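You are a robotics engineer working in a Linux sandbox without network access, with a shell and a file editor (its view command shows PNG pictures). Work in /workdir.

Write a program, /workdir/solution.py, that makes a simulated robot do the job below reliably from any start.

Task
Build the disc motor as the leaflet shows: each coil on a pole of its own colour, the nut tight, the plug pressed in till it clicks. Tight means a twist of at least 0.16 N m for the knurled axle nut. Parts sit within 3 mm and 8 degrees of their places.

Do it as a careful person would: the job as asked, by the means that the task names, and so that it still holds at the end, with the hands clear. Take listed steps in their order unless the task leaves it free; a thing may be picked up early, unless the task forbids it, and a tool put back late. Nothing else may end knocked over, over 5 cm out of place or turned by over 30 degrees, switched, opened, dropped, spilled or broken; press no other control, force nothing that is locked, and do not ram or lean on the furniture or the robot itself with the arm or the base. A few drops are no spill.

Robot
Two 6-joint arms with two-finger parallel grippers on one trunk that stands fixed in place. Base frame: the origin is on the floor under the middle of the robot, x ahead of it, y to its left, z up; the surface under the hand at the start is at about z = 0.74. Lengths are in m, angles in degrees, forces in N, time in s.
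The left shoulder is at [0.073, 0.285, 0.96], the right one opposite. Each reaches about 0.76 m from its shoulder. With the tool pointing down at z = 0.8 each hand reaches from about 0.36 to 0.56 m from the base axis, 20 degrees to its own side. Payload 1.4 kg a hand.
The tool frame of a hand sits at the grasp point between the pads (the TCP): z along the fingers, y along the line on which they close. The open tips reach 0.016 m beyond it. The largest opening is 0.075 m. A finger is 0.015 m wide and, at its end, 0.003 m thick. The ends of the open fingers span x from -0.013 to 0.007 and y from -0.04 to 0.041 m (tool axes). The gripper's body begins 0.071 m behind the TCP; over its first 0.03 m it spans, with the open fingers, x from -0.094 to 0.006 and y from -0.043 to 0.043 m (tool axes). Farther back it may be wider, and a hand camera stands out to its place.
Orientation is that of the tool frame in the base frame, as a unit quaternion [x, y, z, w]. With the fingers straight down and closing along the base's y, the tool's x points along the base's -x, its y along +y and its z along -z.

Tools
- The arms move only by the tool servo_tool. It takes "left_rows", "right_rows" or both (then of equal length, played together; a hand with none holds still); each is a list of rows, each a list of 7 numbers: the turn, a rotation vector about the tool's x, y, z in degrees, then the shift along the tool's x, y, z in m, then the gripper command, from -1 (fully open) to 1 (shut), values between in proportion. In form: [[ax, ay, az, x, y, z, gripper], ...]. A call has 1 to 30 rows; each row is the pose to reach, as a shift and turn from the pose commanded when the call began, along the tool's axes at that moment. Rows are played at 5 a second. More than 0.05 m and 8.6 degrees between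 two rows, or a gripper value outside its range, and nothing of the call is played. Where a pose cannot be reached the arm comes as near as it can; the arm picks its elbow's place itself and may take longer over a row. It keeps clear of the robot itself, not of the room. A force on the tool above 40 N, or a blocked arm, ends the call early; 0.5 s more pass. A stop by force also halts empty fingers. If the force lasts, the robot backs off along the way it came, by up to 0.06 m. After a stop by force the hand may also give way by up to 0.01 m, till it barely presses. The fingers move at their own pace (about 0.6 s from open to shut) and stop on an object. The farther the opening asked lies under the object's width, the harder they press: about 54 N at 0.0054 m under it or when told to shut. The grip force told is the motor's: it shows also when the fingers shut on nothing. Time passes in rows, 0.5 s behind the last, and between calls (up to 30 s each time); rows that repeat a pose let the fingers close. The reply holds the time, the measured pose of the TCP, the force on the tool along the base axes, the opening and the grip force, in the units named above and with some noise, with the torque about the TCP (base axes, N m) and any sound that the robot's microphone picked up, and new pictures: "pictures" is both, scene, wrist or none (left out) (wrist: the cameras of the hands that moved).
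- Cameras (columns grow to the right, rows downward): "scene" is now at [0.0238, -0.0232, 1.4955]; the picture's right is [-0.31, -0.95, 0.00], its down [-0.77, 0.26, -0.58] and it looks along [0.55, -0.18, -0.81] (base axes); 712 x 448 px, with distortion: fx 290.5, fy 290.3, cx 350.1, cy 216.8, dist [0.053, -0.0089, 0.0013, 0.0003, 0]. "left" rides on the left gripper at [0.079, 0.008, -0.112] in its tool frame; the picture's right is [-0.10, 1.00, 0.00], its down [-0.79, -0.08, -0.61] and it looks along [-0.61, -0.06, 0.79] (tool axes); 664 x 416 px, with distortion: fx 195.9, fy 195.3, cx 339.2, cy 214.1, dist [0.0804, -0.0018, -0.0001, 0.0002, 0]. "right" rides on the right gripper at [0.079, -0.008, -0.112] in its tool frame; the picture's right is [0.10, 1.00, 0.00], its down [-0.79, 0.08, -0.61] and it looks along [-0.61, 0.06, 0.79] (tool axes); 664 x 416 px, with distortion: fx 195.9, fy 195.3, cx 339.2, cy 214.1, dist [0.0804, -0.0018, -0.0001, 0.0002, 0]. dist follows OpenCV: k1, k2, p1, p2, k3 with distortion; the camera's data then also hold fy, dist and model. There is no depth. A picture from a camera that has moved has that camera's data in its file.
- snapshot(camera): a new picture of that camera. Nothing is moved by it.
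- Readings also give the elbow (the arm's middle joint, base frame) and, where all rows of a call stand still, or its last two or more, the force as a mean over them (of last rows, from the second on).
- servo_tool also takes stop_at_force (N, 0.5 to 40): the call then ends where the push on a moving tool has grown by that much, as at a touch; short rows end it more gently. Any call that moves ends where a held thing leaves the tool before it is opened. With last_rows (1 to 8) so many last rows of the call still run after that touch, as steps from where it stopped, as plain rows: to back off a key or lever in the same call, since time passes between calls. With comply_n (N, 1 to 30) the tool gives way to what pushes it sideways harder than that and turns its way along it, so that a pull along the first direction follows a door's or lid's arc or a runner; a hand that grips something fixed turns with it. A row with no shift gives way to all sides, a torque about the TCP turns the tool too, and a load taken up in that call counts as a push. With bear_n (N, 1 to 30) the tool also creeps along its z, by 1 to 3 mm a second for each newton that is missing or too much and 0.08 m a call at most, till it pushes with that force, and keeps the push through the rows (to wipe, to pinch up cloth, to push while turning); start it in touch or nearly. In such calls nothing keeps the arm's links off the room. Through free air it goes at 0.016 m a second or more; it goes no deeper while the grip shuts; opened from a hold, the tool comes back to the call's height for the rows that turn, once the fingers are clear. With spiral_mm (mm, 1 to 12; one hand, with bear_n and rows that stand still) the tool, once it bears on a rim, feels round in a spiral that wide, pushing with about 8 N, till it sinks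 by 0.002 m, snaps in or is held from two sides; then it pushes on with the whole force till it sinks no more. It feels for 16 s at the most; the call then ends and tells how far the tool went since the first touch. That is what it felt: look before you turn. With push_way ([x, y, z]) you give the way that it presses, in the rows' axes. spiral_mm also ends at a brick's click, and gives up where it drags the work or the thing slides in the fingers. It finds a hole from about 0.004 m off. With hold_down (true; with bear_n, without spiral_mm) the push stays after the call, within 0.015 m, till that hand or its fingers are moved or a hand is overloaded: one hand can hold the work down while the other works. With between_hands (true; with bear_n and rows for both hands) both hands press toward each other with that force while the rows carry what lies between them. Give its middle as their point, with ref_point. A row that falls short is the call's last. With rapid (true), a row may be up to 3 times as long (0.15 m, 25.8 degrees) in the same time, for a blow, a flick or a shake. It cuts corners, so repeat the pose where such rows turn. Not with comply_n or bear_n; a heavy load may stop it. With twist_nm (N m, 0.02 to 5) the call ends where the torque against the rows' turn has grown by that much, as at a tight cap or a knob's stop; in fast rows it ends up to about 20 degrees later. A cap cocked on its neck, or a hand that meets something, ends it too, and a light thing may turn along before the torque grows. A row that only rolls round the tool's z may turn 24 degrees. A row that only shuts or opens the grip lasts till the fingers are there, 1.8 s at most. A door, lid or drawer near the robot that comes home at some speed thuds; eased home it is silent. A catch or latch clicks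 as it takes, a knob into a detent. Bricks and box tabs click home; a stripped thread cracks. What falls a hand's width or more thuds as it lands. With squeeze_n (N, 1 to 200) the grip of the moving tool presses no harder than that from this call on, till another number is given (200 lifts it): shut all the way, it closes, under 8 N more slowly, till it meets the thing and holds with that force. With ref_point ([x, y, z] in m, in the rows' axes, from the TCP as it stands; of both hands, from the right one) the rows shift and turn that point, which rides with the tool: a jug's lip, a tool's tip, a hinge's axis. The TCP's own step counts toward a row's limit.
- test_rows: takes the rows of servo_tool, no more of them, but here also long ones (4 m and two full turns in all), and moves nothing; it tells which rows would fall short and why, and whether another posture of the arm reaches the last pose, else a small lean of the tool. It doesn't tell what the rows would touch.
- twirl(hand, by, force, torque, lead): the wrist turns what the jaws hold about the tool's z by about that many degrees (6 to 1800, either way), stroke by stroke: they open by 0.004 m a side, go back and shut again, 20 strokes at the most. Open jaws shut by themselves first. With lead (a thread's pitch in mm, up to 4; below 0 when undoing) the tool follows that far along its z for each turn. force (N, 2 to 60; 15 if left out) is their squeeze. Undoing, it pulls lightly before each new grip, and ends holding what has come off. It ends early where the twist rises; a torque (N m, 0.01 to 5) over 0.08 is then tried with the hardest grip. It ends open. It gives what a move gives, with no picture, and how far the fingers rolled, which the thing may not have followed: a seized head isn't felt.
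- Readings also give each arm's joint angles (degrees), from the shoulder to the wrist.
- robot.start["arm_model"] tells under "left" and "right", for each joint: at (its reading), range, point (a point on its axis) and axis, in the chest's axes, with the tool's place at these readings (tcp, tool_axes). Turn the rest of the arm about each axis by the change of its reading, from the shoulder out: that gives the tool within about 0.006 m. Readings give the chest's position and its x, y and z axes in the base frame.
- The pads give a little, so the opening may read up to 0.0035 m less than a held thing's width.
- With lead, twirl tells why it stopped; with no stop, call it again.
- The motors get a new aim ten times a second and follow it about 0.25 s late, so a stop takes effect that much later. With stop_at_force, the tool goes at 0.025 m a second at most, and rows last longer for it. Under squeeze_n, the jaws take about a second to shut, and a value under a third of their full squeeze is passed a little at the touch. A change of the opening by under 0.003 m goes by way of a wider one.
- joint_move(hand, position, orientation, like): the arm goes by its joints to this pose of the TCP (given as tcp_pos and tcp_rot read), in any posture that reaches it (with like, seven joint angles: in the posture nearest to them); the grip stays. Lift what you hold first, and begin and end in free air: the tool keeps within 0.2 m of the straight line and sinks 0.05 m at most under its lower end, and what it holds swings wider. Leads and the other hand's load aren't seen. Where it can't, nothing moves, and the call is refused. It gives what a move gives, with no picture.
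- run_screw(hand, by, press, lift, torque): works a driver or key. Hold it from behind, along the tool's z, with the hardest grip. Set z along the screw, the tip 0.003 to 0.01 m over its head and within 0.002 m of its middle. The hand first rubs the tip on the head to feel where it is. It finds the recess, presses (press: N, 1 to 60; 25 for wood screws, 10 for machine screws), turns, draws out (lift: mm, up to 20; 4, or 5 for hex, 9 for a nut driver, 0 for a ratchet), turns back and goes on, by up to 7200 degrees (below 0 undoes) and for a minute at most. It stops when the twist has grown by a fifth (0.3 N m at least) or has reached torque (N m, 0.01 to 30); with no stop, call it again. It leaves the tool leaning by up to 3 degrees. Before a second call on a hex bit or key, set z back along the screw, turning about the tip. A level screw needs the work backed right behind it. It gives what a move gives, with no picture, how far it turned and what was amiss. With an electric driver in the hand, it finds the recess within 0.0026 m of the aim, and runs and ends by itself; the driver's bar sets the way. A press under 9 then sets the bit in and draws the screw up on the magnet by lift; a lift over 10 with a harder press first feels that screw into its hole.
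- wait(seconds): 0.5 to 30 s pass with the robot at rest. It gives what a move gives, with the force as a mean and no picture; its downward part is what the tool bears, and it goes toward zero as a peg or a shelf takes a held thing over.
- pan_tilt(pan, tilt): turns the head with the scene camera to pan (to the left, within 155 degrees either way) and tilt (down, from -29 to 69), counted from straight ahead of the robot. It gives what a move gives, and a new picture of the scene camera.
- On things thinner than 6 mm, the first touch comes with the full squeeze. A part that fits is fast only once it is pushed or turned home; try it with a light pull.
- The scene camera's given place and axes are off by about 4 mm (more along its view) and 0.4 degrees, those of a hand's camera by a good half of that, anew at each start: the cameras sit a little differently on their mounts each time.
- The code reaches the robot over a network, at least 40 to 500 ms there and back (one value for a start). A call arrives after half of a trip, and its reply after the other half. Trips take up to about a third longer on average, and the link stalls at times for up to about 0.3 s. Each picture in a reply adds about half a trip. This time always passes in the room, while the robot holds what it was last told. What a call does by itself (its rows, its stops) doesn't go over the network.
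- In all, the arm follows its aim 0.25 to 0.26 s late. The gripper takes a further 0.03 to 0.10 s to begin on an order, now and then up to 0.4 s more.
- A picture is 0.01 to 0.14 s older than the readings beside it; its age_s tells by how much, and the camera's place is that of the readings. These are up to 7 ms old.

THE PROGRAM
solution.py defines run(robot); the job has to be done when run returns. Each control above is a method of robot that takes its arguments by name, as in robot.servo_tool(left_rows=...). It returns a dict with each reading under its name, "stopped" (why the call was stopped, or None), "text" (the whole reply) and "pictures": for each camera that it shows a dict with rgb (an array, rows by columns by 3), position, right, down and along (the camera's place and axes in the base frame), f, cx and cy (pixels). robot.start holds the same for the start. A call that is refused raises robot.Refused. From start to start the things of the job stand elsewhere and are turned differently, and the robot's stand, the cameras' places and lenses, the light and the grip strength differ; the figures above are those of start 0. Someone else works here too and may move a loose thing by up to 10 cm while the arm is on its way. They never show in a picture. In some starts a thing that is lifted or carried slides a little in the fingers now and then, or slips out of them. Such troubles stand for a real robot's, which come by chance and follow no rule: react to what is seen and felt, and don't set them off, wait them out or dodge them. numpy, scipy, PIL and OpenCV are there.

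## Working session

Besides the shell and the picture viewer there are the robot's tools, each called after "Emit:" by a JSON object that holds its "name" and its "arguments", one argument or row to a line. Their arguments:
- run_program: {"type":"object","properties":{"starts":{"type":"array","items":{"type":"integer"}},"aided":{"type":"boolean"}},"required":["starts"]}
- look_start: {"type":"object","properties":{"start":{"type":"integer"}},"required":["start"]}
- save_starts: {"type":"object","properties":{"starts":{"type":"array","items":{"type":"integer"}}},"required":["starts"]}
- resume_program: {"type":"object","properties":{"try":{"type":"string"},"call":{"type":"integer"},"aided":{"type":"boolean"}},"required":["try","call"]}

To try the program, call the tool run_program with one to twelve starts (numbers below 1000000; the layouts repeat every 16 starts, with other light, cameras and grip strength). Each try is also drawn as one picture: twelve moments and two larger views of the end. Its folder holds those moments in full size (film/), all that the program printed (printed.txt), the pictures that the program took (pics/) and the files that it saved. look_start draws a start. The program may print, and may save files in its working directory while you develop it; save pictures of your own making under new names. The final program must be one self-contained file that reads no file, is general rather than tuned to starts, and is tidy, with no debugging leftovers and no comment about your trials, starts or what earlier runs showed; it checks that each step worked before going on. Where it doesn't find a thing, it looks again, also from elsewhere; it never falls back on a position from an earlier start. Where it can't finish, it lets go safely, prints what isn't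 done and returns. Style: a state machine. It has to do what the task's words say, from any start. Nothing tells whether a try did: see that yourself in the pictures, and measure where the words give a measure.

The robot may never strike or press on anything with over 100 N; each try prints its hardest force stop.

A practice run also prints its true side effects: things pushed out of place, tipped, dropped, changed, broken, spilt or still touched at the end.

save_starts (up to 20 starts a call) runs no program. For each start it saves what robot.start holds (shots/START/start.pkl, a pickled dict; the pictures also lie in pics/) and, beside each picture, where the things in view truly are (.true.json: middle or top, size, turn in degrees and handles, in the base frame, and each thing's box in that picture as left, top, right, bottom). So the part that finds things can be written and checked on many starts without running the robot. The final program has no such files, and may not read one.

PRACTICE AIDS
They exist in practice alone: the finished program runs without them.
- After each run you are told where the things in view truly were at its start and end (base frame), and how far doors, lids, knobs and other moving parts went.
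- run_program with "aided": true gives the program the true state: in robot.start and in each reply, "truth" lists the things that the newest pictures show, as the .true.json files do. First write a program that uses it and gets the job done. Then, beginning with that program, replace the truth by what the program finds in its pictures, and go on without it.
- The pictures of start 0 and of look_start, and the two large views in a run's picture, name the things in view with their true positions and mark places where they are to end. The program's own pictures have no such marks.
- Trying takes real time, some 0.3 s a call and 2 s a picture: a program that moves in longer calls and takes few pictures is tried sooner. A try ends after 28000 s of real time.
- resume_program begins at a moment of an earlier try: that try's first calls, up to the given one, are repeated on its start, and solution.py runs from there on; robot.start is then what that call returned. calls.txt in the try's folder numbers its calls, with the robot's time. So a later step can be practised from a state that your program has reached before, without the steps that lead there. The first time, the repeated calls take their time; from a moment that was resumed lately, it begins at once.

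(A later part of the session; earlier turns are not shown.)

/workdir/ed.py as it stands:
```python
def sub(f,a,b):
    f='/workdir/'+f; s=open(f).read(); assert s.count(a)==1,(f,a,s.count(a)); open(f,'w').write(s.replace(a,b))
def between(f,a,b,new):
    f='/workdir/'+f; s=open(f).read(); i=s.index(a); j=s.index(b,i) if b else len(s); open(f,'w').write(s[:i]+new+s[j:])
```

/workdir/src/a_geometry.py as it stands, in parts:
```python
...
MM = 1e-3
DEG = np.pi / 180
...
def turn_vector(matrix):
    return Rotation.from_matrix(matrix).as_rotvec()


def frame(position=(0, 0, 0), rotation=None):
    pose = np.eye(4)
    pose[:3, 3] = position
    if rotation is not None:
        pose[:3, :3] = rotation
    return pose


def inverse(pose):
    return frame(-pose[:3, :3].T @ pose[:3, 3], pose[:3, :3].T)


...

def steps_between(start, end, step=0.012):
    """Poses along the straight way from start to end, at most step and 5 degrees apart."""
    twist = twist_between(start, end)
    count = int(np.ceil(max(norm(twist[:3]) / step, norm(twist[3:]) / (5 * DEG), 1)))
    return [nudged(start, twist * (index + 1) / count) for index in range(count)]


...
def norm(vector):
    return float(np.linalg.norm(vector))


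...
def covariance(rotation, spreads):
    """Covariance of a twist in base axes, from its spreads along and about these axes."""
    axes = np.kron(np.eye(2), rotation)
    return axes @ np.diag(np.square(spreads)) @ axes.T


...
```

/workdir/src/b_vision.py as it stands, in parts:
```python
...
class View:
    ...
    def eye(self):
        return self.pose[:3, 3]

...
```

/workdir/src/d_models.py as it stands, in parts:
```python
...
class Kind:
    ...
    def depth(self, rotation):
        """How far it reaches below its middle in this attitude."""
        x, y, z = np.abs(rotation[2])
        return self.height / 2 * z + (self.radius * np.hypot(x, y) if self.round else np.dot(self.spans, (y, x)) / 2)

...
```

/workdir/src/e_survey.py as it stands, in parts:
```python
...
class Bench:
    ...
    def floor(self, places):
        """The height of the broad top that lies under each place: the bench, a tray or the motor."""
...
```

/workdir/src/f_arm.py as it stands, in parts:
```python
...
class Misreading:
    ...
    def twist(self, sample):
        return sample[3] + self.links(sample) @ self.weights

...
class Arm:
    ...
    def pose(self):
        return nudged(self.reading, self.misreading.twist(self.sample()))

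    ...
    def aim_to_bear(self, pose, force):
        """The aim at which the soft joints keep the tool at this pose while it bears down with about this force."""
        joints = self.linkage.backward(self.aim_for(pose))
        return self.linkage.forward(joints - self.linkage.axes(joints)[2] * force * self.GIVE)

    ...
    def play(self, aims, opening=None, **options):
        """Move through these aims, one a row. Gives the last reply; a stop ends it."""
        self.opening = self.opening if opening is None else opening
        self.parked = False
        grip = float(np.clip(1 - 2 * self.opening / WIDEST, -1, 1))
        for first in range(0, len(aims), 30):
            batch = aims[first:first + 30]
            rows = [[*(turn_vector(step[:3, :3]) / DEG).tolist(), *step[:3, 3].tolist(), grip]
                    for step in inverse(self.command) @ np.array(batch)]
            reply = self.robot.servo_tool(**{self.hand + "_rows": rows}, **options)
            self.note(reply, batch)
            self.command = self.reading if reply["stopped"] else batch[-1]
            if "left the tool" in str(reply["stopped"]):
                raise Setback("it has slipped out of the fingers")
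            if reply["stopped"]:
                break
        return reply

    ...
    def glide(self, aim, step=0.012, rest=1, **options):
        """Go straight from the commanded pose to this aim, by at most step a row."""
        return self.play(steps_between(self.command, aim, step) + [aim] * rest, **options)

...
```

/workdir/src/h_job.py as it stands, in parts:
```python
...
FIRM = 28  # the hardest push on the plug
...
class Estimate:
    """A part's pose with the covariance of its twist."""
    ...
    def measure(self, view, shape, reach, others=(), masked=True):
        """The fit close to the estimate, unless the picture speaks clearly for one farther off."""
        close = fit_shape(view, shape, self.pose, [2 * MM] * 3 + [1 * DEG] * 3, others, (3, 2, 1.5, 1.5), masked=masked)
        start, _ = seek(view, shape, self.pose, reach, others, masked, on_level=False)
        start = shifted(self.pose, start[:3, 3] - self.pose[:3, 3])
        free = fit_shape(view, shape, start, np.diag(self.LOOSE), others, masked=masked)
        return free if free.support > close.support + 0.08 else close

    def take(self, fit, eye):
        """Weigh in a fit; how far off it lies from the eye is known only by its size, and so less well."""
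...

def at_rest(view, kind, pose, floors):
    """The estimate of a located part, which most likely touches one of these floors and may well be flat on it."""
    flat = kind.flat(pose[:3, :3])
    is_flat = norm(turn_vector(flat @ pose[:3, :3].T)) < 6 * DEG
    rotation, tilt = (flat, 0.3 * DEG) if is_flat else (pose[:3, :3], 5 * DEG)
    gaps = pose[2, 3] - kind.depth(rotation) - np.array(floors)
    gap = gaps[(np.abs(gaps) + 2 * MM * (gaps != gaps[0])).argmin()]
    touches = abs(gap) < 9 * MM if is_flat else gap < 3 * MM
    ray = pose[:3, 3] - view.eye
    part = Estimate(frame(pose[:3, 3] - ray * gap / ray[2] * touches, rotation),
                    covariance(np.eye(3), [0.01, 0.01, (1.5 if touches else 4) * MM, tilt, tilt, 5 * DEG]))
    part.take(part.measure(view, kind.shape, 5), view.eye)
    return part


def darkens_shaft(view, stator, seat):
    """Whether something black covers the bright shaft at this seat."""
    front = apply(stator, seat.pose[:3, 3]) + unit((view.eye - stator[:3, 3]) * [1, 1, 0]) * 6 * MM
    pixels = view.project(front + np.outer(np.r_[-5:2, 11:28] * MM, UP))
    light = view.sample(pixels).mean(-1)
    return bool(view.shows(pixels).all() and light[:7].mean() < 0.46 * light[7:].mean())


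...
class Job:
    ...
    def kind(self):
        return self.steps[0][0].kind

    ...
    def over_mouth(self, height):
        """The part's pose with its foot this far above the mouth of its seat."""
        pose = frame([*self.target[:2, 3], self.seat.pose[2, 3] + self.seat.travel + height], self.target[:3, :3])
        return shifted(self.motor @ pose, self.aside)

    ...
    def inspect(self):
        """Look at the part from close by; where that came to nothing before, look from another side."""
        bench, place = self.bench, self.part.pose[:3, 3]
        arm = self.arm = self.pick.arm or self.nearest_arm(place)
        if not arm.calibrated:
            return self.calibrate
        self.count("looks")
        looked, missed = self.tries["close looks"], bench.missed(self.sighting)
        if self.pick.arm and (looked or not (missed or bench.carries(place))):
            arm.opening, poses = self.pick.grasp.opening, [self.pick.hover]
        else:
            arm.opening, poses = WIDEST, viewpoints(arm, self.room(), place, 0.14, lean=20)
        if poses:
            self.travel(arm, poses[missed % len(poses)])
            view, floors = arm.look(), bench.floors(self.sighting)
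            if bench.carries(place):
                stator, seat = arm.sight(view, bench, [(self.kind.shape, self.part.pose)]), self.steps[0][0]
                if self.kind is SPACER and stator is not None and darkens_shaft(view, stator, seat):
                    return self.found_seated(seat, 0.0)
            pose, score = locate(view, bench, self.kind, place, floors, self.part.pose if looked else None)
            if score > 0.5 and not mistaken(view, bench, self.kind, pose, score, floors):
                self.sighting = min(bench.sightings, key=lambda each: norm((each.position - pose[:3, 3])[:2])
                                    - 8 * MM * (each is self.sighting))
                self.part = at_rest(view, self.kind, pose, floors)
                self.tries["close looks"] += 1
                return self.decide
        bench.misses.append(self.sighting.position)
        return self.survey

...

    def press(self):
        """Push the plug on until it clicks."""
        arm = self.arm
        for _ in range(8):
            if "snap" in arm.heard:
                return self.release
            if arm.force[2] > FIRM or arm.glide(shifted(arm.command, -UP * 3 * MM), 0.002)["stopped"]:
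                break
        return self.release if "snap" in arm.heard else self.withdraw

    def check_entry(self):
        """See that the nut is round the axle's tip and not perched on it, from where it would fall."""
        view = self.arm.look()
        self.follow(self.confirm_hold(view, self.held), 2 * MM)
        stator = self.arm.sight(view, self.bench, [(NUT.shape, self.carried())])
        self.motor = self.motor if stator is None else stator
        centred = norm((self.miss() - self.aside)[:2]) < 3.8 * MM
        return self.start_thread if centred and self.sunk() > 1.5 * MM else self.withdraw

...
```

View /workdir/v/a.png

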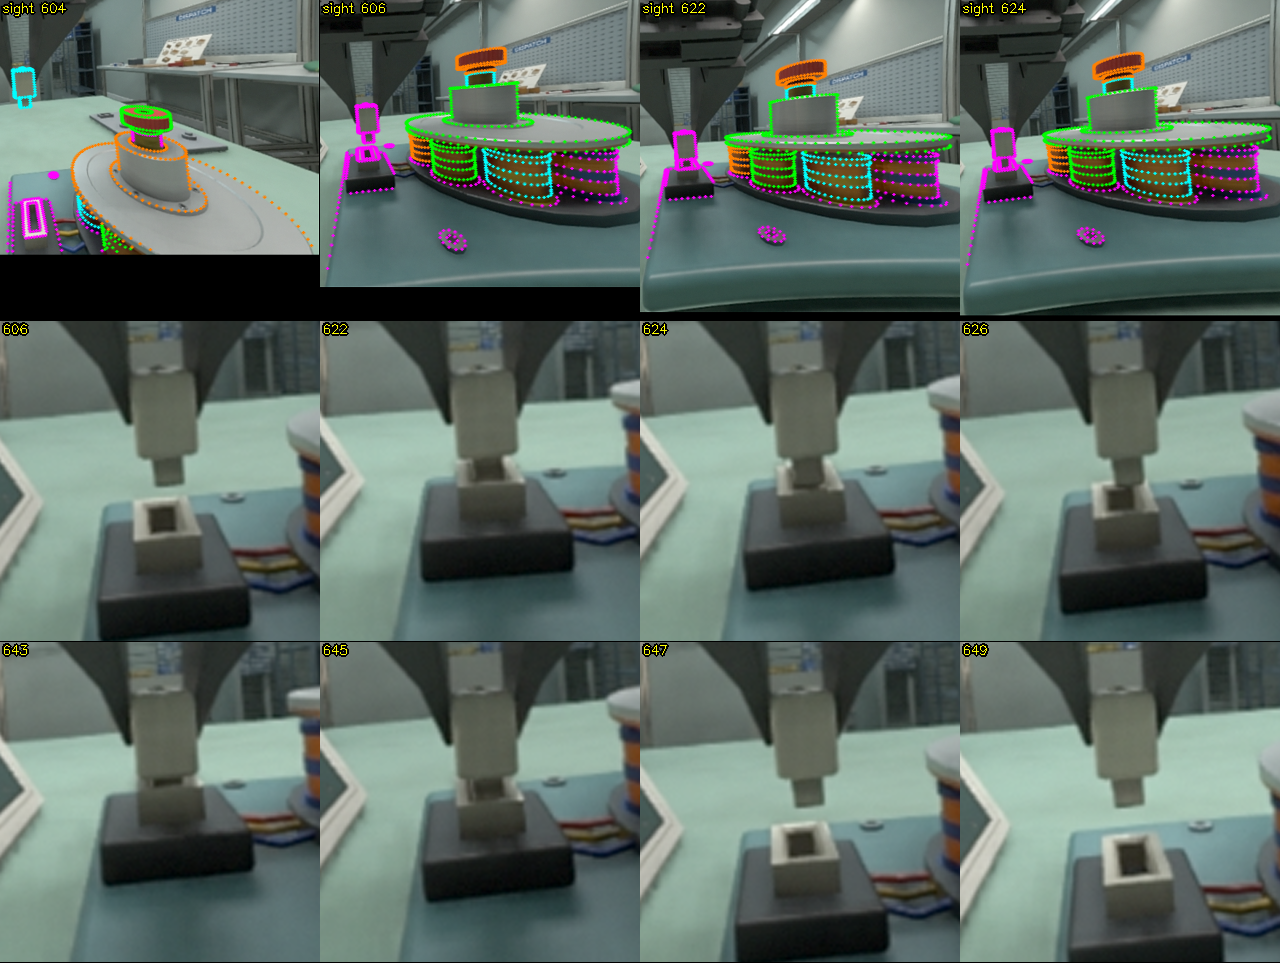

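```bash
cd /workdir && python - <<'EOF'
from ed import *
f='src/h_job.py'
between(f,'    def press(self):','    def check_entry','''    def press(self):
        """Push the plug on until it clicks: straight down, as any push to the side would wedge it."""
        arm, upright = self.arm, (self.over_mouth(0) @ inverse(self.held.pose))[:3, :3]
        for force in range(6, 31, 3):
            if "snap" in arm.heard or arm.force[2] > FIRM:
                break
            if arm.glide(arm.aim_to_bear(frame(arm.pose[:3, 3], upright), force), 0.004)["stopped"]:
                break
        arm.glide(arm.aim_to_bear(arm.pose, 3), 0.008)
        return self.release if "snap" in arm.heard else self.withdraw

''')
f='src/f_arm.py'
sub(f,'''        for first in range(0, len(aims), 30):
''','''        aims = [aim for a, b in pairwise([self.command, *aims]) for aim in steps_between(a, b, 0.048, 8.4 * DEG)]
        for first in range(0, len(aims), 30):
''')
sub(f,'''"""Move through these aims, one a row. Gives the last reply; a stop ends it."""''','''"""Move through these aims, one a row unless they lie too far apart. Gives the last reply; a stop ends it."""''')
f='src/a_geometry.py'
sub(f,'''def steps_between(start, end, step=0.012):
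    """Poses along the straight way from start to end, at most step and 5 degrees apart."""''','''def steps_between(start, end, step=0.012, angle=5 * DEG):
    """Poses along the straight way from start to end, at most this step and this angle apart."""''')
sub(f,"norm(twist[3:]) / (5 * DEG), 1)","norm(twist[3:]) / angle, 1)")
f='src/h_job.py'
between(f,'def at_rest(','def darkens_shaft','''def at_rest(view, bench, kind, pose, floors):
    """The estimate of a located part, which most likely touches one of these floors and may well be flat on it."""
    flat = kind.flat(pose[:3, :3])
    is_flat = norm(turn_vector(flat @ pose[:3, :3].T)) < 6 * DEG
    rotation, tilt = (flat, 0.3 * DEG) if is_flat else (pose[:3, :3], 5 * DEG)
    gaps, ray = pose[2, 3] - kind.depth(rotation) - np.array(floors), pose[:3, 3] - view.eye
    places = pose[:3, 3] - np.outer(gaps / ray[2], ray)
    buried = bench.floor(places) > np.array(floors) + 4 * MM
    best = (np.abs(gaps) + 2 * MM * (gaps != gaps[0]) + 10 * MM * buried).argmin()
    touches = abs(gaps[best]) < 9 * MM if is_flat else gaps[best] < 3 * MM
    part = Estimate(frame(places[best] if touches or gaps[best] < 0 else pose[:3, 3], rotation),
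                    covariance(np.eye(3), [0.01, 0.01, (1.5 if touches else 4) * MM, tilt, tilt, 5 * DEG]))
    part.take(part.measure(view, kind.shape, 5), view.eye)
    return part


''')
sub(f,"at_rest(view, self.kind, pose, floors)","at_rest(view, bench, self.kind, pose, floors)")
EOF
sed -n 45,62p src/a_geometry.py; ls runs/025_start119/*.pkl | tail -8; ./mk '{"resume":"/workdir/runs/025_start119/state_588_survey.pkl","budget":90}'
```

```text
    return frame(pose[:3, 3] + shift, pose[:3, :3])


def nudged(pose, twist):
    """The pose shifted by twist[:3] and turned about its own origin by twist[3:], both in base axes."""
    return frame(pose[:3, 3] + twist[:3], turn(twist[3:]) @ pose[:3, :3])


def twist_between(start, end):
    return np.r_[end[:3, 3] - start[:3, 3], turn_vector(end[:3, :3] @ start[:3, :3].T)]


def steps_between(start, end, step=0.012, angle=5 * DEG):
    """Poses along the straight way from start to end, at most this step and this angle apart."""
    twist = twist_between(start, end)
    count = int(np.ceil(max(norm(twist[:3]) / step, norm(twist[3:]) / angle, 1)))
    return [nudged(start, twist * (index + 1) / count) for index in range(count)]

runs/025_start119/state_492_survey.pkl
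runs/025_start119/state_572_survey.pkl
runs/025_start119/state_588_survey.pkl
runs/025_start119/state_685_survey.pkl
runs/025_start119/state_691_survey.pkl
runs/025_start119/state_781_survey.pkl
runs/025_start119/state_78_survey.pkl
runs/025_start119/state_83_survey.pkl
2595 solution.py
```

```bash
cd /workdir && ls && cat cfg.json && wc -l src/*.py && ls runs | tail -30
```

```text
__pycache__
cfg.json
data
dev.py
ed.py
exp1.py
exp2.py
exp3.py
hooks.py
kin.py
lg
mk
mont.py
old
pics
runs
shots
solution.py
src
start0
t_103.py
t_103b.py
t_a.py
t_b.py
t_c.py
t_chain.py
t_coil.py
t_d.py
t_diff.py
t_e.py
t_far.py
t_far2.py
t_far3.py
t_gp.py
t_hold.py
t_load.py
t_loc.py
t_mc.py
t_mc2.py
t_moved.py
t_n.py
t_n2.py
t_n3.py
t_plan.py
t_plug.py
t_raw.py
t_refind.py
t_rotor.py
t_rotor2.py
t_sc.py
t_seated.py
t_show.py
t_sp.py
t_stray.py
t_stroke.py
t_survey.py
t_v.py
tail.py
v
{"resume":"/workdir/runs/025_start119/state_588_survey.pkl","budget":90}
   122 src/a_geometry.py
   256 src/b_vision.py
    72 src/c_kinematics.py
   169 src/d_models.py
   493 src/e_survey.py
   311 src/f_arm.py
   426 src/g_plan.py
   667 src/h_job.py
  2516 total
021_start34
021_start37
021_start40
021_start42
021_start45
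022_start100
022_start101
022_start102
022_start103
022_start104
022_start105
022_start106
022_start107
022_start108
022_start109
022_start110
022_start111
024_start106
025_start103
025_start106
025_start112
025_start113
025_start114
025_start115
025_start119
025_start120
025_start121
025_start125
025_start127
025_start135
```

```bash
cd /workdir && cat src/h_job.py
```

```text
# ---------------------------------------------------------------- the job

THREAD_PITCH = 1.5 * MM
# Twists on the nut. They are well over the 0.16 N m asked for, as the joints' friction blurs the reading.
STALL, TIGHT = 0.35, 0.45
SEATED = 2.2 * MM  # a part that shows higher than this over its seat is not home
FARTHER = 0.9 * MM  # a part lies this much farther from the hand's camera than its place on the bench makes it
FIRM = 28  # the hardest push on the plug


def leaflet_steps():
    """The seats to be filled, step by step; within a step their order is free."""
    steps = [[Seat(COILS[colour], at, POLE_FOOT, POLE_TOP, 16) for at, own in zip(POLES, POLE_COLOURS) if own == colour]
             for colour in ("red", "yellow", "blue")]
    stack = ((BEARING, 0, 24), (SPACER, 10, 20), (BEARING, 22, 12), (ROTOR, 0, 0), (COLLAR, 32, 12), (NUT, 47, 0))
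    steps += [[Seat(kind, (0, 0), SHOULDER + above, SHOULDER + 32 if kind is ROTOR else AXLE_TOP, slides)]
              for kind, above, slides in stack]
    return steps + [[Seat(PLUG, SOCKET, SOCKET_FLOOR, SOCKET_TOP)]]


class Estimate:
    """A part's pose with the covariance of its twist."""

    LOOSE = np.square([4 * MM] * 3 + [5 * DEG] * 3)

    def __init__(self, pose, doubt):
        self.pose, self.doubt = pose, doubt

    def within(self, other):
        """The same estimate in the frame of another pose."""
        axes = np.kron(np.eye(2), other[:3, :3].T)
        return Estimate(inverse(other) @ self.pose, axes @ self.doubt @ axes.T)

    def measure(self, view, shape, reach, others=(), masked=True):
        """The fit close to the estimate, unless the picture speaks clearly for one farther off."""
        close = fit_shape(view, shape, self.pose, [2 * MM] * 3 + [1 * DEG] * 3, others, (3, 2, 1.5, 1.5), masked=masked)
        start, _ = seek(view, shape, self.pose, reach, others, masked, on_level=False)
        start = shifted(self.pose, start[:3, 3] - self.pose[:3, 3])
        free = fit_shape(view, shape, start, np.diag(self.LOOSE), others, masked=masked)
        return free if free.support > close.support + 0.08 else close

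    def take(self, fit, eye):
        """Weigh in a fit; how far off it lies from the eye is known only by its size, and so less well."""
        ray = np.r_[fit.pose[:3, 3] - eye, 0, 0, 0]
        noise = np.linalg.inv(fit.information + np.diag(1 / self.LOOSE)) + np.outer(ray, ray) * 0.007 ** 2
        gain = self.doubt @ np.linalg.inv(self.doubt + noise + covariance(np.eye(3), [0.1 * MM] * 3 + [1.5 * DEG] * 3))
        self.pose = nudged(self.pose, gain @ (twist_between(self.pose, fit.pose) - 0.004 * ray))
        self.doubt = self.doubt - gain @ self.doubt


def at_rest(view, bench, kind, pose, floors):
    """The estimate of a located part, which most likely touches one of these floors and may well be flat on it."""
    flat = kind.flat(pose[:3, :3])
    is_flat = norm(turn_vector(flat @ pose[:3, :3].T)) < 6 * DEG
    rotation, tilt = (flat, 0.3 * DEG) if is_flat else (pose[:3, :3], 5 * DEG)
    gaps, ray = pose[2, 3] - kind.depth(rotation) - np.array(floors), pose[:3, 3] - view.eye
    places = pose[:3, 3] - np.outer(gaps / ray[2], ray)
    buried = bench.floor(places) > np.array(floors) + 4 * MM
    best = (np.abs(gaps) + 2 * MM * (gaps != gaps[0]) + 10 * MM * buried).argmin()
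    touches = abs(gaps[best]) < 9 * MM if is_flat else gaps[best] < 3 * MM
    part = Estimate(frame(places[best] if touches or gaps[best] < 0 else pose[:3, 3], rotation),
                    covariance(np.eye(3), [0.01, 0.01, (1.5 if touches else 4) * MM, tilt, tilt, 5 * DEG]))
    part.take(part.measure(view, kind.shape, 5), view.eye)
    return part


def darkens_shaft(view, stator, seat):
    """Whether something black covers the bright shaft at this seat."""
    front = apply(stator, seat.pose[:3, 3]) + unit((view.eye - stator[:3, 3]) * [1, 1, 0]) * 6 * MM
    pixels = view.project(front + np.outer(np.r_[-5:2, 11:28] * MM, UP))
    light = view.sample(pixels).mean(-1)
    return bool(view.shows(pixels).all() and light[:7].mean() < 0.46 * light[7:].mean())


def seated(view, bench, stator, seat):
    """The fit of a part on its seat, or hung up anywhere above it."""
    if seat.kind is SPACER:  # on the bearing's black seal it shows no edges
        return Fit(stator @ seat.pose, float(darkens_shaft(view, stator, seat)))
    others, fits = [(STATOR, stator)] + bench.riders(stator), []
    for rise in np.arange(0, seat.travel + 2 * MM, 3 * MM):
        pose = stator @ shifted(seat.pose, UP * rise)
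        trace = Trace(view, seat.kind.shape, pose, others)
        fits.append((trace.best_shift(view, 1.5, 0.75)[1] if len(trace) > 8 else 0.0, pose))
    spread = [0.5 * MM, 0.5 * MM, 3 * MM, 1.5 * DEG, 1.5 * DEG, 2 * DEG]
    fits = [fit_shape(view, seat.kind.shape, pose, spread, others, (3, 2, 1.5))
            for _, pose in fits[:1] + sorted(fits[1:], key=lambda each: -each[0])[:2]]
    for fit in fits:
        fit.support *= min(fit.count / 45, 1)
    return max(fits, key=lambda fit: fit.support + 0.08 * (fit is fits[0]))


def pinched(kind, pose, width):
    """The poses in the tool's frame that a part may have once the pads have closed: squared up, or as it was."""
    poses = [frame(pose[:3, 3] * [1, 0, 1], pose[:3, :3])]
    if kind.round and abs(pose[1, 2]) < 0.8:
        normal = unit(Y_AXIS - pose[:3, 2] * pose[1, 2])
    else:
        normal = pose[:3, 2 if kind.round else int(width > np.mean(kind.spans))]
    squared = frame(poses[0][:3, 3], swing(normal * np.sign(normal[1]), Y_AXIS) @ pose[:3, :3])
    return [squared] + poses * bool(abs(normal[1]) < np.cos(7 * DEG))


class Job:
    """The state machine. Each state is a method that gives the next one."""

    PATIENCE = {"picks": 10, "looks": 40, "poor views": 2, "entries": 4, "searches": 3, "strokes": 60}
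    SETBACKS = 9

    def __init__(self, robot):
        self.robot, self.bench = robot, Bench()
        self.arms = [Arm(robot, hand) for hand in ("left", "right")]
        self.steps = leaflet_steps()
        self.tries, self.trusted = Counter(), {}
        self.arm = self.sighting = self.part = self.pick = self.held = self.seat = self.target = self.motor = None
        self.span, self.rise, self.aside = 0.0, 0.0, np.zeros(3)
        self.placed = self.verified = self.tight = False

    @property
    def kind(self):
        return self.steps[0][0].kind

    def run(self):
        state = self.begin
        while state:
            try:
                state = state()
            except (Setback, self.robot.Refused, ValueError, cv2.error) as trouble:
                print(f"{self.kind.name if self.steps else 'end'}: {trouble}")
                self.tries["setbacks"] += 1
                over = self.tries["setbacks"] - self.SETBACKS
                state = self.recover if over <= 0 else self.finish if over <= 3 else self.report

    # ------------------------------------------------------------ helpers

    def count(self, what):
        """Count one more try of this sort for the present part; too many are a double setback."""
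        self.tries[what] += 1
        if self.tries[what] > self.PATIENCE[what]:
            self.tries[what] = 0
            self.tries["setbacks"] += 1
            raise Setback(f"too many {what}")

    def room(self):
        return Room(self.bench, self.sighting if self.held else None)

    def nearest_arm(self, place):
        return min(self.arms, key=lambda arm: norm(place - arm.linkage.base))

    def travel(self, arm, pose):
        """Take an arm to a pose by a clear way, with the other one parked."""
        for other in self.arms:
            if other is not arm:
                self.park(other)
        self.drive(arm, pose)

    def park(self, arm):
        if not arm.parked:
            self.drive(arm, arm.poses(parking(arm)))
            arm.parked = True

    def drive(self, arm, pose):
        holding = self.held and arm is self.arm
        body = laden(self.span, self.kind, self.held.pose) if holding else hand_points(arm.opening)
        stops = route(arm, self.room(), pose, body)
        if stops is None:
            raise Setback("no clear way for the arm")
        if not arm.sweep(stops):
            raise Setback("the arm was stopped on its way")

    def plan(self, takers):
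        self.pick = plan(self.bench, Room(self.bench, self.sighting), self.arms, takers, self.steps[0], self.part.pose)

    def holds(self):
        """Whether the fingers stand as far apart as they would on the part."""
        return min(self.kind.height, *self.kind.spans) - 5 * MM < self.arm.width < self.span + 6 * MM

    def measure_hold(self, view, *guesses):
        """The fit of the held part in the tool's frame, however it has swivelled there; None if it doesn't show."""
        arm = self.arm
        if not self.holds():
            return None
        view, motor = copy(view), [(shape, inverse(arm.pose) @ pose) for shape, pose in self.bench.motor()]
        view.pose = arm.mount
        fit = max((guess.measure(view, self.kind.shape, 12, motor, False) for guess in guesses),
                  key=lambda each: each.support)
        for angle in np.array([-60, -45, -30, -15, 15, 30, 45, 60]) * DEG if fit.support < 0.42 else ():
            swivelled = frame(ANCHOR, turn(Y_AXIS * angle)) @ frame(-ANCHOR) @ guesses[0].pose
            other = Estimate(swivelled, guesses[0].doubt).measure(view, self.kind.shape, 12, motor, False)
            fit = other if other.support > max(fit.support + 0.12, 0.5) else fit
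        return fit if fit.support > 0.27 else None

    def confirm_hold(self, view, *guesses):
        fit = self.measure_hold(view, *guesses)
        if fit is None:
            raise Setback("it is not in the fingers as it should be")
        return fit

    def follow(self, fit, tolerance=0.8 * MM):
        """Whether the part has sunk or swivelled between the pads; if so, its pose there is brought up to date."""
        held, eye = self.held, self.arm.mount[:3, 3]
        aside = norm(np.cross(fit.pose[:3, 3] - held.pose[:3, 3], unit(held.pose[:3, 3] - eye)))
        tilt = angle_between(fit.pose[:3, 2], held.pose[:3, 2])
        if aside < tolerance and tilt < 4 * DEG:
            return False
        sinking = np.r_[self.arm.pose[2, :3], 0, 0, 0] * 2 * aside
        swivel = np.r_[np.cross(Y_AXIS, held.pose[:3, 3] - ANCHOR), Y_AXIS] * 2 * tilt
        loose = 0.5 * MM + 0.3 * aside
        held.doubt = (held.doubt + np.outer(sinking, sinking) + np.outer(swivel, swivel)
                      + covariance(np.eye(3), [loose, 0.5 * MM, loose] + [0.5 * DEG] * 3))
        held.take(fit, eye)
        return True

    def carried(self):
        return self.arm.pose @ self.held.pose

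    def over_mouth(self, height):
        """The part's pose with its foot this far above the mouth of its seat."""
        pose = frame([*self.target[:2, 3], self.seat.pose[2, 3] + self.seat.travel + height], self.target[:3, :3])
        return shifted(self.motor @ pose, self.aside)

    def miss(self, height=0.0):
        """The way from the carried part to that pose."""
        return (self.over_mouth(height) - self.carried())[:3, 3]

    def sunk(self):
        return self.miss()[2]

    def lower(self, depth, radii):
        """Let the part down in stages, this far past the mouth. Where it is held up, circle to feel for the way."""
        arm = self.arm
        free, leeway, untried, stuck = arm.trail, 6 * MM, [], -np.inf
        while self.sunk() < depth - 1.5 * MM and "snap" not in arm.heard:
            pressure, drift = (arm.trail - free)[2], self.miss() * [1, 1, 0]
            steer = unit(drift) * np.clip(norm(drift) - 1.5 * MM, 0, leeway)
            leeway -= norm(steer)
            if pressure >= 3.2 * MM and self.sunk() > stuck + 5 * MM:
                untried, stuck = list(radii), self.sunk()
            if pressure < 3.2 * MM:
                down = min(depth - self.sunk(), 6.5 * MM - pressure)
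                if arm.glide(shifted(arm.command, steer - UP * down), 0.004)["stopped"]:
                    break
            elif untried:
                arm.circle(shifted(arm.command, steer), untried.pop(0) * MM)
                if (arm.trail - free)[2] < pressure - 1.5 * MM:
                    arm.glide(shifted(arm.command, 0.7 * (arm.trail - free) * [1, 1, 0] - UP * 2 * MM))
            else:
                break

    def lift_off_motor(self):
        """Raise the held part straight up, clear of the axle."""
        clear = TABLE + (AXLE_TOP + 15) * MM + self.kind.depth(self.carried()[:3, :3])
        self.arm.move(shifted(self.arm.pose, UP * max(clear - self.carried()[2, 3], 5 * MM)), 0.008)

    def let_go(self, play, rise):
        arm = self.arm
        arm.play([arm.reading] * 3, self.span + play)
        self.held = None
        arm.move(shifted(arm.pose, way_out(arm.pose) * rise))

    def put_down(self, goal):
        """Put the held part on the bench. False if this goal is not within reach."""
        arm = self.arm
        for _ in range(3):
            tool = inverse(self.held.pose)
            cost, index = goal.best(arm, self.room(), tool, self.span)
            if not np.isfinite(cost):
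                return False
            self.travel(arm, shifted(goal.poses[index], UP * goal.rises[index]) @ tool)
            fit = self.measure_hold(arm.look(), self.held)
            if fit is None or not self.follow(fit):
                break
        arm.move(shifted(goal.poses[index], -UP * 3 * MM) @ inverse(self.held.pose), 0.006)
        self.let_go(PICK_PLAY, 0.05)
        return True

    def unhand(self):
        """Free the working hand and lift it clear; what it still holds goes on the bench."""
        arm = self.arm
        if not arm or not self.held and self.room().clearance(arm.pose[None], hand_points(arm.width))[0] > 0.012:
            return
        if self.held:
            arm.play([arm.reading] * 2)
        if self.held and arm.width > 6 * MM:
            if self.bench.carries(self.carried()[:3, 3]):
                self.lift_off_motor()
            for spot in free_spots(self.bench, self.room(), self.kind, [arm]):
                if self.put_down(upright_goal(self.kind, spot, azimuth_of(spot - arm.linkage.base), anyhow=True)):
                    return
        self.let_go(max(PICK_PLAY, arm.opening - self.span), max(0.01, min(0.06, TABLE + 0.17 - arm.pose[2, 3])))

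    def look_at_seat(self):
        """The fit of the part that should be on the present seat; its height over the seat is noted."""
        arm, seat = self.arm, self.seat
        view, expected = arm.look(), self.bench.stator @ shifted(seat.pose, UP * self.rise)
        stator = arm.sight(view, self.bench, [(self.kind.shape, expected)])
        if stator is None:
            return None
        fit = seated(view, self.bench, stator, seat)
        if fit.support < 0.3:
            return None
        self.motor, self.rise = stator, (inverse(stator) @ fit.pose)[2, 3] - seat.pose[2, 3]
< truncated lines 304-367 >
... 0
        middle = [*self.sighting.position[:2], self.sighting.floor + self.kind.height / 2]
        self.part = Estimate(frame(middle), np.eye(6))
        self.plan(self.arms)
        return self.inspect

    def search(self):
        """The part shows nowhere: look to both sides with the head, then all over the motor with a hand."""
        bench, kind = self.bench, self.kind
        self.count("searches")
        for pan in (50, -50):
            bench.glance(View(self.robot.pan_tilt(pan=pan, tilt=55)["pictures"]["scene"]))
        if bench.candidates(kind):
            return self.choose
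        arm = self.arm = self.nearest_arm(bench.stator[:3, 3])
        if not arm.calibrated:
            return self.calibrate
        arm.opening = WIDEST
        grid = np.array(list(product(range(-80, 121, 40), range(-80, 81, 40), [0]))) * MM
        for pose in viewpoints(arm, self.room(), apply(bench.stator, UP * 0.03), 0.2, (-35, 35)):
            self.travel(arm, pose)
            view = arm.look()
            arm.sight(view, bench)
            for place in apply(bench.stator, grid):
                pose, score = locate(view, bench, kind, place, [bench.floor(place)])
                if score > 0.6:
                    bench.note_stray(kind, pose)
        bench.misses = []
        return self.survey

    def inspect(self):
        """Look at the part from close by; where that came to nothing before, look from another side."""
        bench, place = self.bench, self.part.pose[:3, 3]
        arm = self.arm = self.pick.arm or self.nearest_arm(place)
        if not arm.calibrated:
            return self.calibrate
        self.count("looks")
        looked, missed = self.tries["close looks"], bench.missed(self.sighting)
        if self.pick.arm and (looked or not (missed or bench.carries(place))):
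            arm.opening, poses = self.pick.grasp.opening, [self.pick.hover]
        else:
            arm.opening, poses = WIDEST, viewpoints(arm, self.room(), place, 0.14, lean=20)
        if poses:
            self.travel(arm, poses[missed % len(poses)])
            view, floors = arm.look(), bench.floors(self.sighting)
            if bench.carries(place):
                stator, seat = arm.sight(view, bench, [(self.kind.shape, self.part.pose)]), self.steps[0][0]
                if self.kind is SPACER and stator is not None and darkens_shaft(view, stator, seat):
                    return self.found_seated(seat, 0.0)
            pose, score = locate(view, bench, self.kind, place, floors, self.part.pose if looked else None)
            if score > 0.5 and not mistaken(view, bench, self.kind, pose, score, floors):
                self.sighting = min(bench.sightings, key=lambda each: norm((each.position - pose[:3, 3])[:2])
                                    - 8 * MM * (each is self.sighting))
                self.part = at_rest(view, bench, self.kind, pose, floors)
                self.tries["close looks"] += 1
                return self.decide
        bench.misses.append(self.sighting.position)
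        return self.survey

    def decide(self):
        """Plan anew for the part as it was found. A much changed plan needs another look, but not without end."""
        arm, settled = self.arm, self.tries["close looks"] > 2
        for seat in self.steps[0]:
            offset = (self.part.pose - self.bench.stator @ seat.pose)[:3, 3]
            highest = SEATED + (seat.travel if self.kind is NUT else 0)
            if self.kind is not PLUG and norm(offset[:2]) < 4 * MM and offset[2] < highest:
                return self.found_seated(seat, offset[2])
        self.plan([arm] if settled else self.arms)
        if not self.pick.arm:
            self.bench.misses.append(self.sighting.position)
            return self.survey
        change = twist_between(arm.pose, self.pick.hover)
        if self.pick.arm is not arm or norm(change[:3]) > 0.04 or norm(change[3:]) > 35 * DEG:
            if not settled:
                return self.inspect
            self.travel(arm, self.pick.hover)
        return self.grasp if self.pick.pull is None else self.drag

    def drag(self):
        """Bear on the rim of the part's bore with the shut fingers and draw it within reach."""
        arm, pick, force = self.arm, self.pick, 9 if self.kind is ROTOR else 3
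        self.count("picks")
        arm.opening = 0
        arm.move(shifted(pick.tool, UP * 0.025))
        arm.glide(arm.aim_for(shifted(pick.tool, UP * 6 * MM)), 0.008)
        arm.settle(shifted(pick.tool, UP * 4 * MM), 1.5 * MM, 2 * MM)
        way = steps_between(pick.tool, shifted(pick.tool, pick.pull), 3 * MM)
        arm.play([arm.aim_to_bear(pick.tool, force * share) for share in np.linspace(0, 1, 6)]
                 + [arm.aim_to_bear(pose, force) for pose in [pick.tool, *way, way[-1]]])
        arm.move(shifted(arm.pose, UP * 0.04))
        return self.survey

    def grasp(self):
        arm, pick = self.arm, self.pick
        self.count("picks")
        arm.opening = pick.grasp.opening
        arm.move(shifted(pick.tool, way_out(pick.tool) * 0.035))
        arm.glide(arm.aim_for(pick.tool), 0.007)
        if norm(twist_between(arm.pose, pick.tool)[:3]) > 7 * MM:
            raise Setback("the fingers met something")
        arm.settle(pick.tool, 1.5 * MM, 1.5 * MM)
        arm.grip(0, 2)
        self.span = pick.grasp.span
        if not self.holds():
            raise Setback("the fingers have not closed on it")
        before = Estimate(frame(self.part.pose[:3, 3], pick.part[:3, :3]), self.part.doubt).within(arm.pose)
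        before.pose[:3, 3] += unit(before.pose[:3, 3] - arm.mount[:3, 3]) * FARTHER
        doubt = (before.doubt + covariance(np.eye(3), [0.6 * MM] * 3 + [0.7 * DEG] * 3)) * (4 if pick.goal else 1)
        guesses = [Estimate(pose, doubt.copy()) for pose in pinched(self.kind, before.pose, arm.width)]
        self.held = guesses[0]
        if self.bench.carries(self.part.pose[:3, 3]):
            self.lift_off_motor()
        else:
            arm.move(shifted(arm.pose, way_out(arm.pose) * 0.04), 0.01)
        fit = self.confirm_hold(arm.look(), *guesses)
        self.held, self.span = min(guesses, key=lambda guess: displacement(guess.pose, fit.pose)), arm.width + 2.2 * MM
        if not self.follow(fit, 3 * MM):
            self.held.take(fit, arm.mount[:3, 3])
        return self.relay if pick.goal else self.carry

    def relay(self):
        """Put the part where it can be taken anew."""
        if not self.put_down(self.pick.goal):
            raise Setback("it cannot be set down as it is held")
        return self.survey

    def carry(self):
        """Bring the part high over its seat."""
        arm, tool = self.arm, inverse(self.held.pose)
        goal = motor_goal(self.bench.stator, self.steps[0])
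        cost, index = goal.best(arm, self.room(), tool, self.span)
        if not np.isfinite(cost):
            raise Setback("it cannot be put in place as it is held")
        pose = goal.poses[index]
        if self.kind is NUT:
            pose = [*stroke(arm, self.room(), pose, [tool], 80) @ self.held.pose, pose][0]
        self.target, self.seat, self.aside = inverse(self.bench.stator) @ pose, goal.seats[index], np.zeros(3)
        self.travel(arm, shifted(pose, UP * goal.rises[index]) @ tool)
        return self.align

    def align(self):
        """Line the part up a little above the mouth of its seat, by pictures that show both."""
        arm, before = self.arm, self.bench.stator
        self.count("looks")
        view, held = arm.look(), self.held.pose
        self.follow(self.confirm_hold(view, self.held))
        if angle_between(held[:3, 2], self.held.pose[:3, 2]) > 8 * DEG:
            self.lift_off_motor()
            return self.carry
        self.motor = arm.sight(view, self.bench, [(self.kind.shape, self.carried())])
        if self.motor is None:
            self.count("poor views")
            return self.survey
        if self.bench.stator is not before:
            return self.carry
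        miss = twist_between(self.carried(), self.over_mouth(self.seat.poise + 1 * MM))
        if norm(miss[:2]) < 4.5 * MM and abs(miss[2]) < 6 * MM and norm(miss[3:]) < 1.5 * DEG:
            return self.enter
        arm.move(self.over_mouth(self.seat.poise) @ inverse(self.held.pose))
        return self.align

    def enter(self):
        """Steer the part into the mouth. The hand keeps sinking meanwhile, so that its friction stays the same."""
        arm, seat = self.arm, self.seat
        self.count("entries")
        for attempt in range(3):
            for height in (*np.arange(-self.sunk() - 12 * MM, 9 * MM, -12 * MM), 6 * MM, 3 * MM, 1 * MM):
                arm.glide(shifted(arm.command, self.miss(height)))
            if attempt == 2 or norm(self.miss()[:2]) < (1.2 + 0.3 * attempt) * MM:
                break
            arm.glide(shifted(arm.command, UP * 12 * MM))
        arm.heard = ""
        depth = self.over_mouth(0)[2, 3] - (self.motor @ self.target)[2, 3]
        self.lower(depth, (2, 3.5) if self.kind in (NUT, PLUG) else (2, 3.5, 5))
        if self.kind is NUT:
            return self.check_entry if self.sunk() > 2.8 * MM else self.withdraw
        if self.kind is PLUG:
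            return self.press if self.sunk() > 1.5 * MM else self.withdraw
        return self.release if self.sunk() > seat.travel - seat.slides - 3.5 * MM else self.withdraw

    def withdraw(self):
        """Lift the part out of the mouth, and aim a little to another side for the next try."""
        arm = self.arm
        arm.move(shifted(arm.pose, UP * (self.sunk() + self.seat.poise + 5 * MM)), 0.006)
        bearing = (0, 180, 0, 90)[self.tries["entries"] % 4] * DEG
        self.aside = level(azimuth_of(arm.pose[:3, 2] - arm.pose[:3, 0]) + bearing) * 1.5 * MM
        return self.align

    def press(self):
        """Push the plug on until it clicks: straight down, as any push to the side would wedge it."""
        arm, upright = self.arm, (self.over_mouth(0) @ inverse(self.held.pose))[:3, :3]
        for force in range(6, 31, 3):
            if "snap" in arm.heard or arm.force[2] > FIRM:
                break
            if arm.glide(arm.aim_to_bear(frame(arm.pose[:3, 3], upright), force), 0.004)["stopped"]:
                break
        arm.glide(arm.aim_to_bear(arm.pose, 3), 0.008)
        return self.release if "snap" in arm.heard else self.withdraw

    def check_entry(self):
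        """See that the nut is round the axle's tip and not perched on it, from where it would fall."""
        view = self.arm.look()
        self.follow(self.confirm_hold(view, self.held), 2 * MM)
        stator = self.arm.sight(view, self.bench, [(NUT.shape, self.carried())])
        self.motor = self.motor if stator is None else stator
        centred = norm((self.miss() - self.aside)[:2]) < 3.8 * MM
        return self.start_thread if centred and self.sunk() > 1.5 * MM else self.withdraw

    def start_thread(self):
        """Give the nut its first turn, bearing on it lightly."""
        arm, tool = self.arm, inverse(self.held.pose)
        nut = self.over_mouth(-self.sunk())
        path = stroke(arm, self.room(), shifted(nut, -UP * 3 * MM), [tool], 80)
        if len(path) < 3:
            raise Setback("the nut cannot be turned as it is held")
        arm.play([arm.aim_for(pose) for pose in [*path[1:], path[-1]]], twist_nm=STALL)
        self.rise = self.carried()[2, 3] - (self.motor @ self.seat.pose)[2, 3]
        self.held, self.placed = None, True
        return self.tighten

    def tighten(self):
        """One quick stroke on the nut: swing back, take hold and turn."""
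        arm, path = self.arm, self.swing_back()
        due = not self.verified and (self.tries["strokes"] % 4 == 1 or self.rise < 1 * MM)
        if due and self.look_at_seat() is None:
            return self.verify
        self.verified = False
        aims = [arm.aim_for(pose) for pose in path]
        stopped = arm.play([arm.command] * 2 + aims[1:] + aims[-1:], opening=0, twist_nm=STALL)["stopped"]
        self.rise -= THREAD_PITCH * abs(twist_between(path[0], arm.pose)[5]) / (2 * np.pi)
        return self.snug if stopped or self.rise < -0.5 * MM else self.tighten

    def snug(self):
        """With the nut down on the collar, turn it in small steps until the twist is beyond doubt."""
        arm, path = self.arm, self.swing_back()
        self.look_at_seat()
        if self.rise > SEATED:
            return self.tighten
        arm.grip(0, 2)
        axle, twists = frame(self.motor[:3, 3]), []
        for _ in range(8):
            arm.glide(axle @ standing((0, 0, 0), -3 * DEG) @ inverse(axle) @ arm.command, rest=2)
            twists.append((arm.torque + np.cross((arm.pose - axle)[:3, 3], arm.force))[2])
            if twists[-1] > TIGHT:
                break
        self.tight = twists[-1] > TIGHT or min(twists[-3:]) > STALL - 0.05
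        return self.release if self.tight else self.tighten

    def release(self):
        rise = self.sunk() + self.seat.poise + 3 * MM if self.held else 0.025
        self.rise, self.placed = 0.0, True
        self.let_go(RELEASE_PLAY, rise)
        return self.verify

    def verify(self):
        """See that the part has come to sit where it belongs; where that is in doubt, look from other sides."""
        arm, seat = self.arm, self.seat
        loose_nut = self.kind is NUT and not self.tight
        highest = np.inf if loose_nut or self.kind is PLUG else SEATED
        fit = self.look_at_seat()
        if fit is None or self.rise > highest:
            place = apply(self.bench.stator, seat.pose[:3, 3])
            for pose in viewpoints(arm, self.room(), place, 0.17, (0, -35, 35), 25):
                arm.opening = WIDEST
                self.travel(arm, pose)
                fit = self.look_at_seat()
                if fit:
                    break
        if fit and loose_nut:
            self.verified = True
            return self.tighten
        self.placed = False
        if fit is None:
            raise Setback("it is not on its seat")
        if self.rise > highest:
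            self.bench.note_stray(self.kind, self.bench.stator @ inverse(self.motor) @ fit.pose)
            raise Setback("it is hung up above its seat")
        self.bench.mount(seat)
        self.steps[0].remove(seat)
        self.steps, self.tries = [step for step in self.steps if step], Counter()
        return self.survey if self.steps else self.finish

    def recover(self):
        """After a setback, free the hand and take stock."""
        self.unhand()
        return self.survey if self.steps else self.finish

    def finish(self):
        if self.steps:
            self.unhand()
        for arm in self.arms:
            self.park(arm)
        return self.report

    def report(self):
        left = [seat.kind.name for step in self.steps for seat in step]
        print("Not done: " + ", ".join(left) if left else "The motor is built.")


def run(robot):
    Job(robot).run()
```

```bash
cd /workdir && sed -n 300,372p src/h_job.py
```

```text
        fit = seated(view, self.bench, stator, seat)
        if fit.support < 0.3:
            return None
        self.motor, self.rise = stator, (inverse(stator) @ fit.pose)[2, 3] - seat.pose[2, 3]
        return fit

    def found_seated(self, seat, rise):
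        """Go on with a part that has dropped onto its seat."""
        self.seat, self.rise, self.placed, self.span = seat, rise, True, self.kind.spans[0]
        return self.verify

    def swing_back(self):
        """Open on the nut and go to the start of the next stroke. Gives the tool's poses along that stroke."""
        arm = self.arm
        self.count("strokes")
        nut = self.motor @ shifted(self.seat.pose, UP * max(self.rise, 0))
        path = stroke(arm, self.room(), nut, [grasp.tool for grasp in side_grasps(NUT, range(0, 60, 5))], 128)
        if len(path) < 3:
            raise Setback("the nut is out of reach")
        arm.opening = self.span + PICK_PLAY
        if norm(twist_between(arm.pose, path[-1])[:3]) > 0.02:
            self.travel(arm, shifted(path[0], UP * 0.035))
            arm.move(path[0], 0.007)
        else:
            back = [arm.aim_for(pose) for pose in path[::-1]]
            arm.play([arm.command, *steps_between(arm.command, back[0]), *back[1:], back[-1]])
        return path

    # ------------------------------------------------------------ states

    def begin(self):
        for arm in self.arms:
            arm.sweep([tucked(arm.linkage.backward(arm.reading)[0]), tucked(parking(arm)[0]), parking(arm)])
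            arm.parked = True
        return self.survey

    def survey(self):
        """With the arms out of the way, look over the whole bench."""
        for arm in self.arms:
            self.park(arm)
        self.sighting = None
        if not any(self.bench.survey(View(self.robot.pan_tilt(pan=pan, tilt=tilt)["pictures"]["scene"]))
                   for pan, tilt in ((0, 60), (-15, 55), (15, 55), (0, 50))):
            raise Setback("the motor is not in view")
        for arm in self.arms:
            if self.bench.moved and arm.hand in self.trusted:
                arm.misreading = self.trusted[arm.hand]
            self.trusted[arm.hand] = copy(arm.misreading)
        return self.carry if self.held else self.verify if self.placed else self.choose

    def calibrate(self):
        """Teach the arm where it truly is, from a few views of the motor."""
        arm = self.arm
        self.count("looks")
        arm.opening = WIDEST
        for heading in np.roll((0, -30, 30, -15, 15), 1 - self.tries["looks"]):
            for pose in viewpoints(arm, self.room(), apply(self.bench.stator, UP * 0.03), 0.26, [heading]):
                self.travel(arm, pose)
                if arm.sight(arm.look(), self.bench) is None or arm.calibrated:
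                    return self.survey
        raise Setback("the hand's camera cannot be placed")

    def choose(self):
        """Pick out the likeliest sighting of the next part."""
        candidates = self.bench.candidates(self.kind)
        if not candidates:
            return self.search
        self.sighting, self.tries["close looks"] = candidates[0], 0
        middle = [*self.sighting.position[:2], self.sighting.floor + self.kind.height / 2]
        self.part = Estimate(frame(middle), np.eye(6))
        self.plan(self.arms)
        return self.inspect
```

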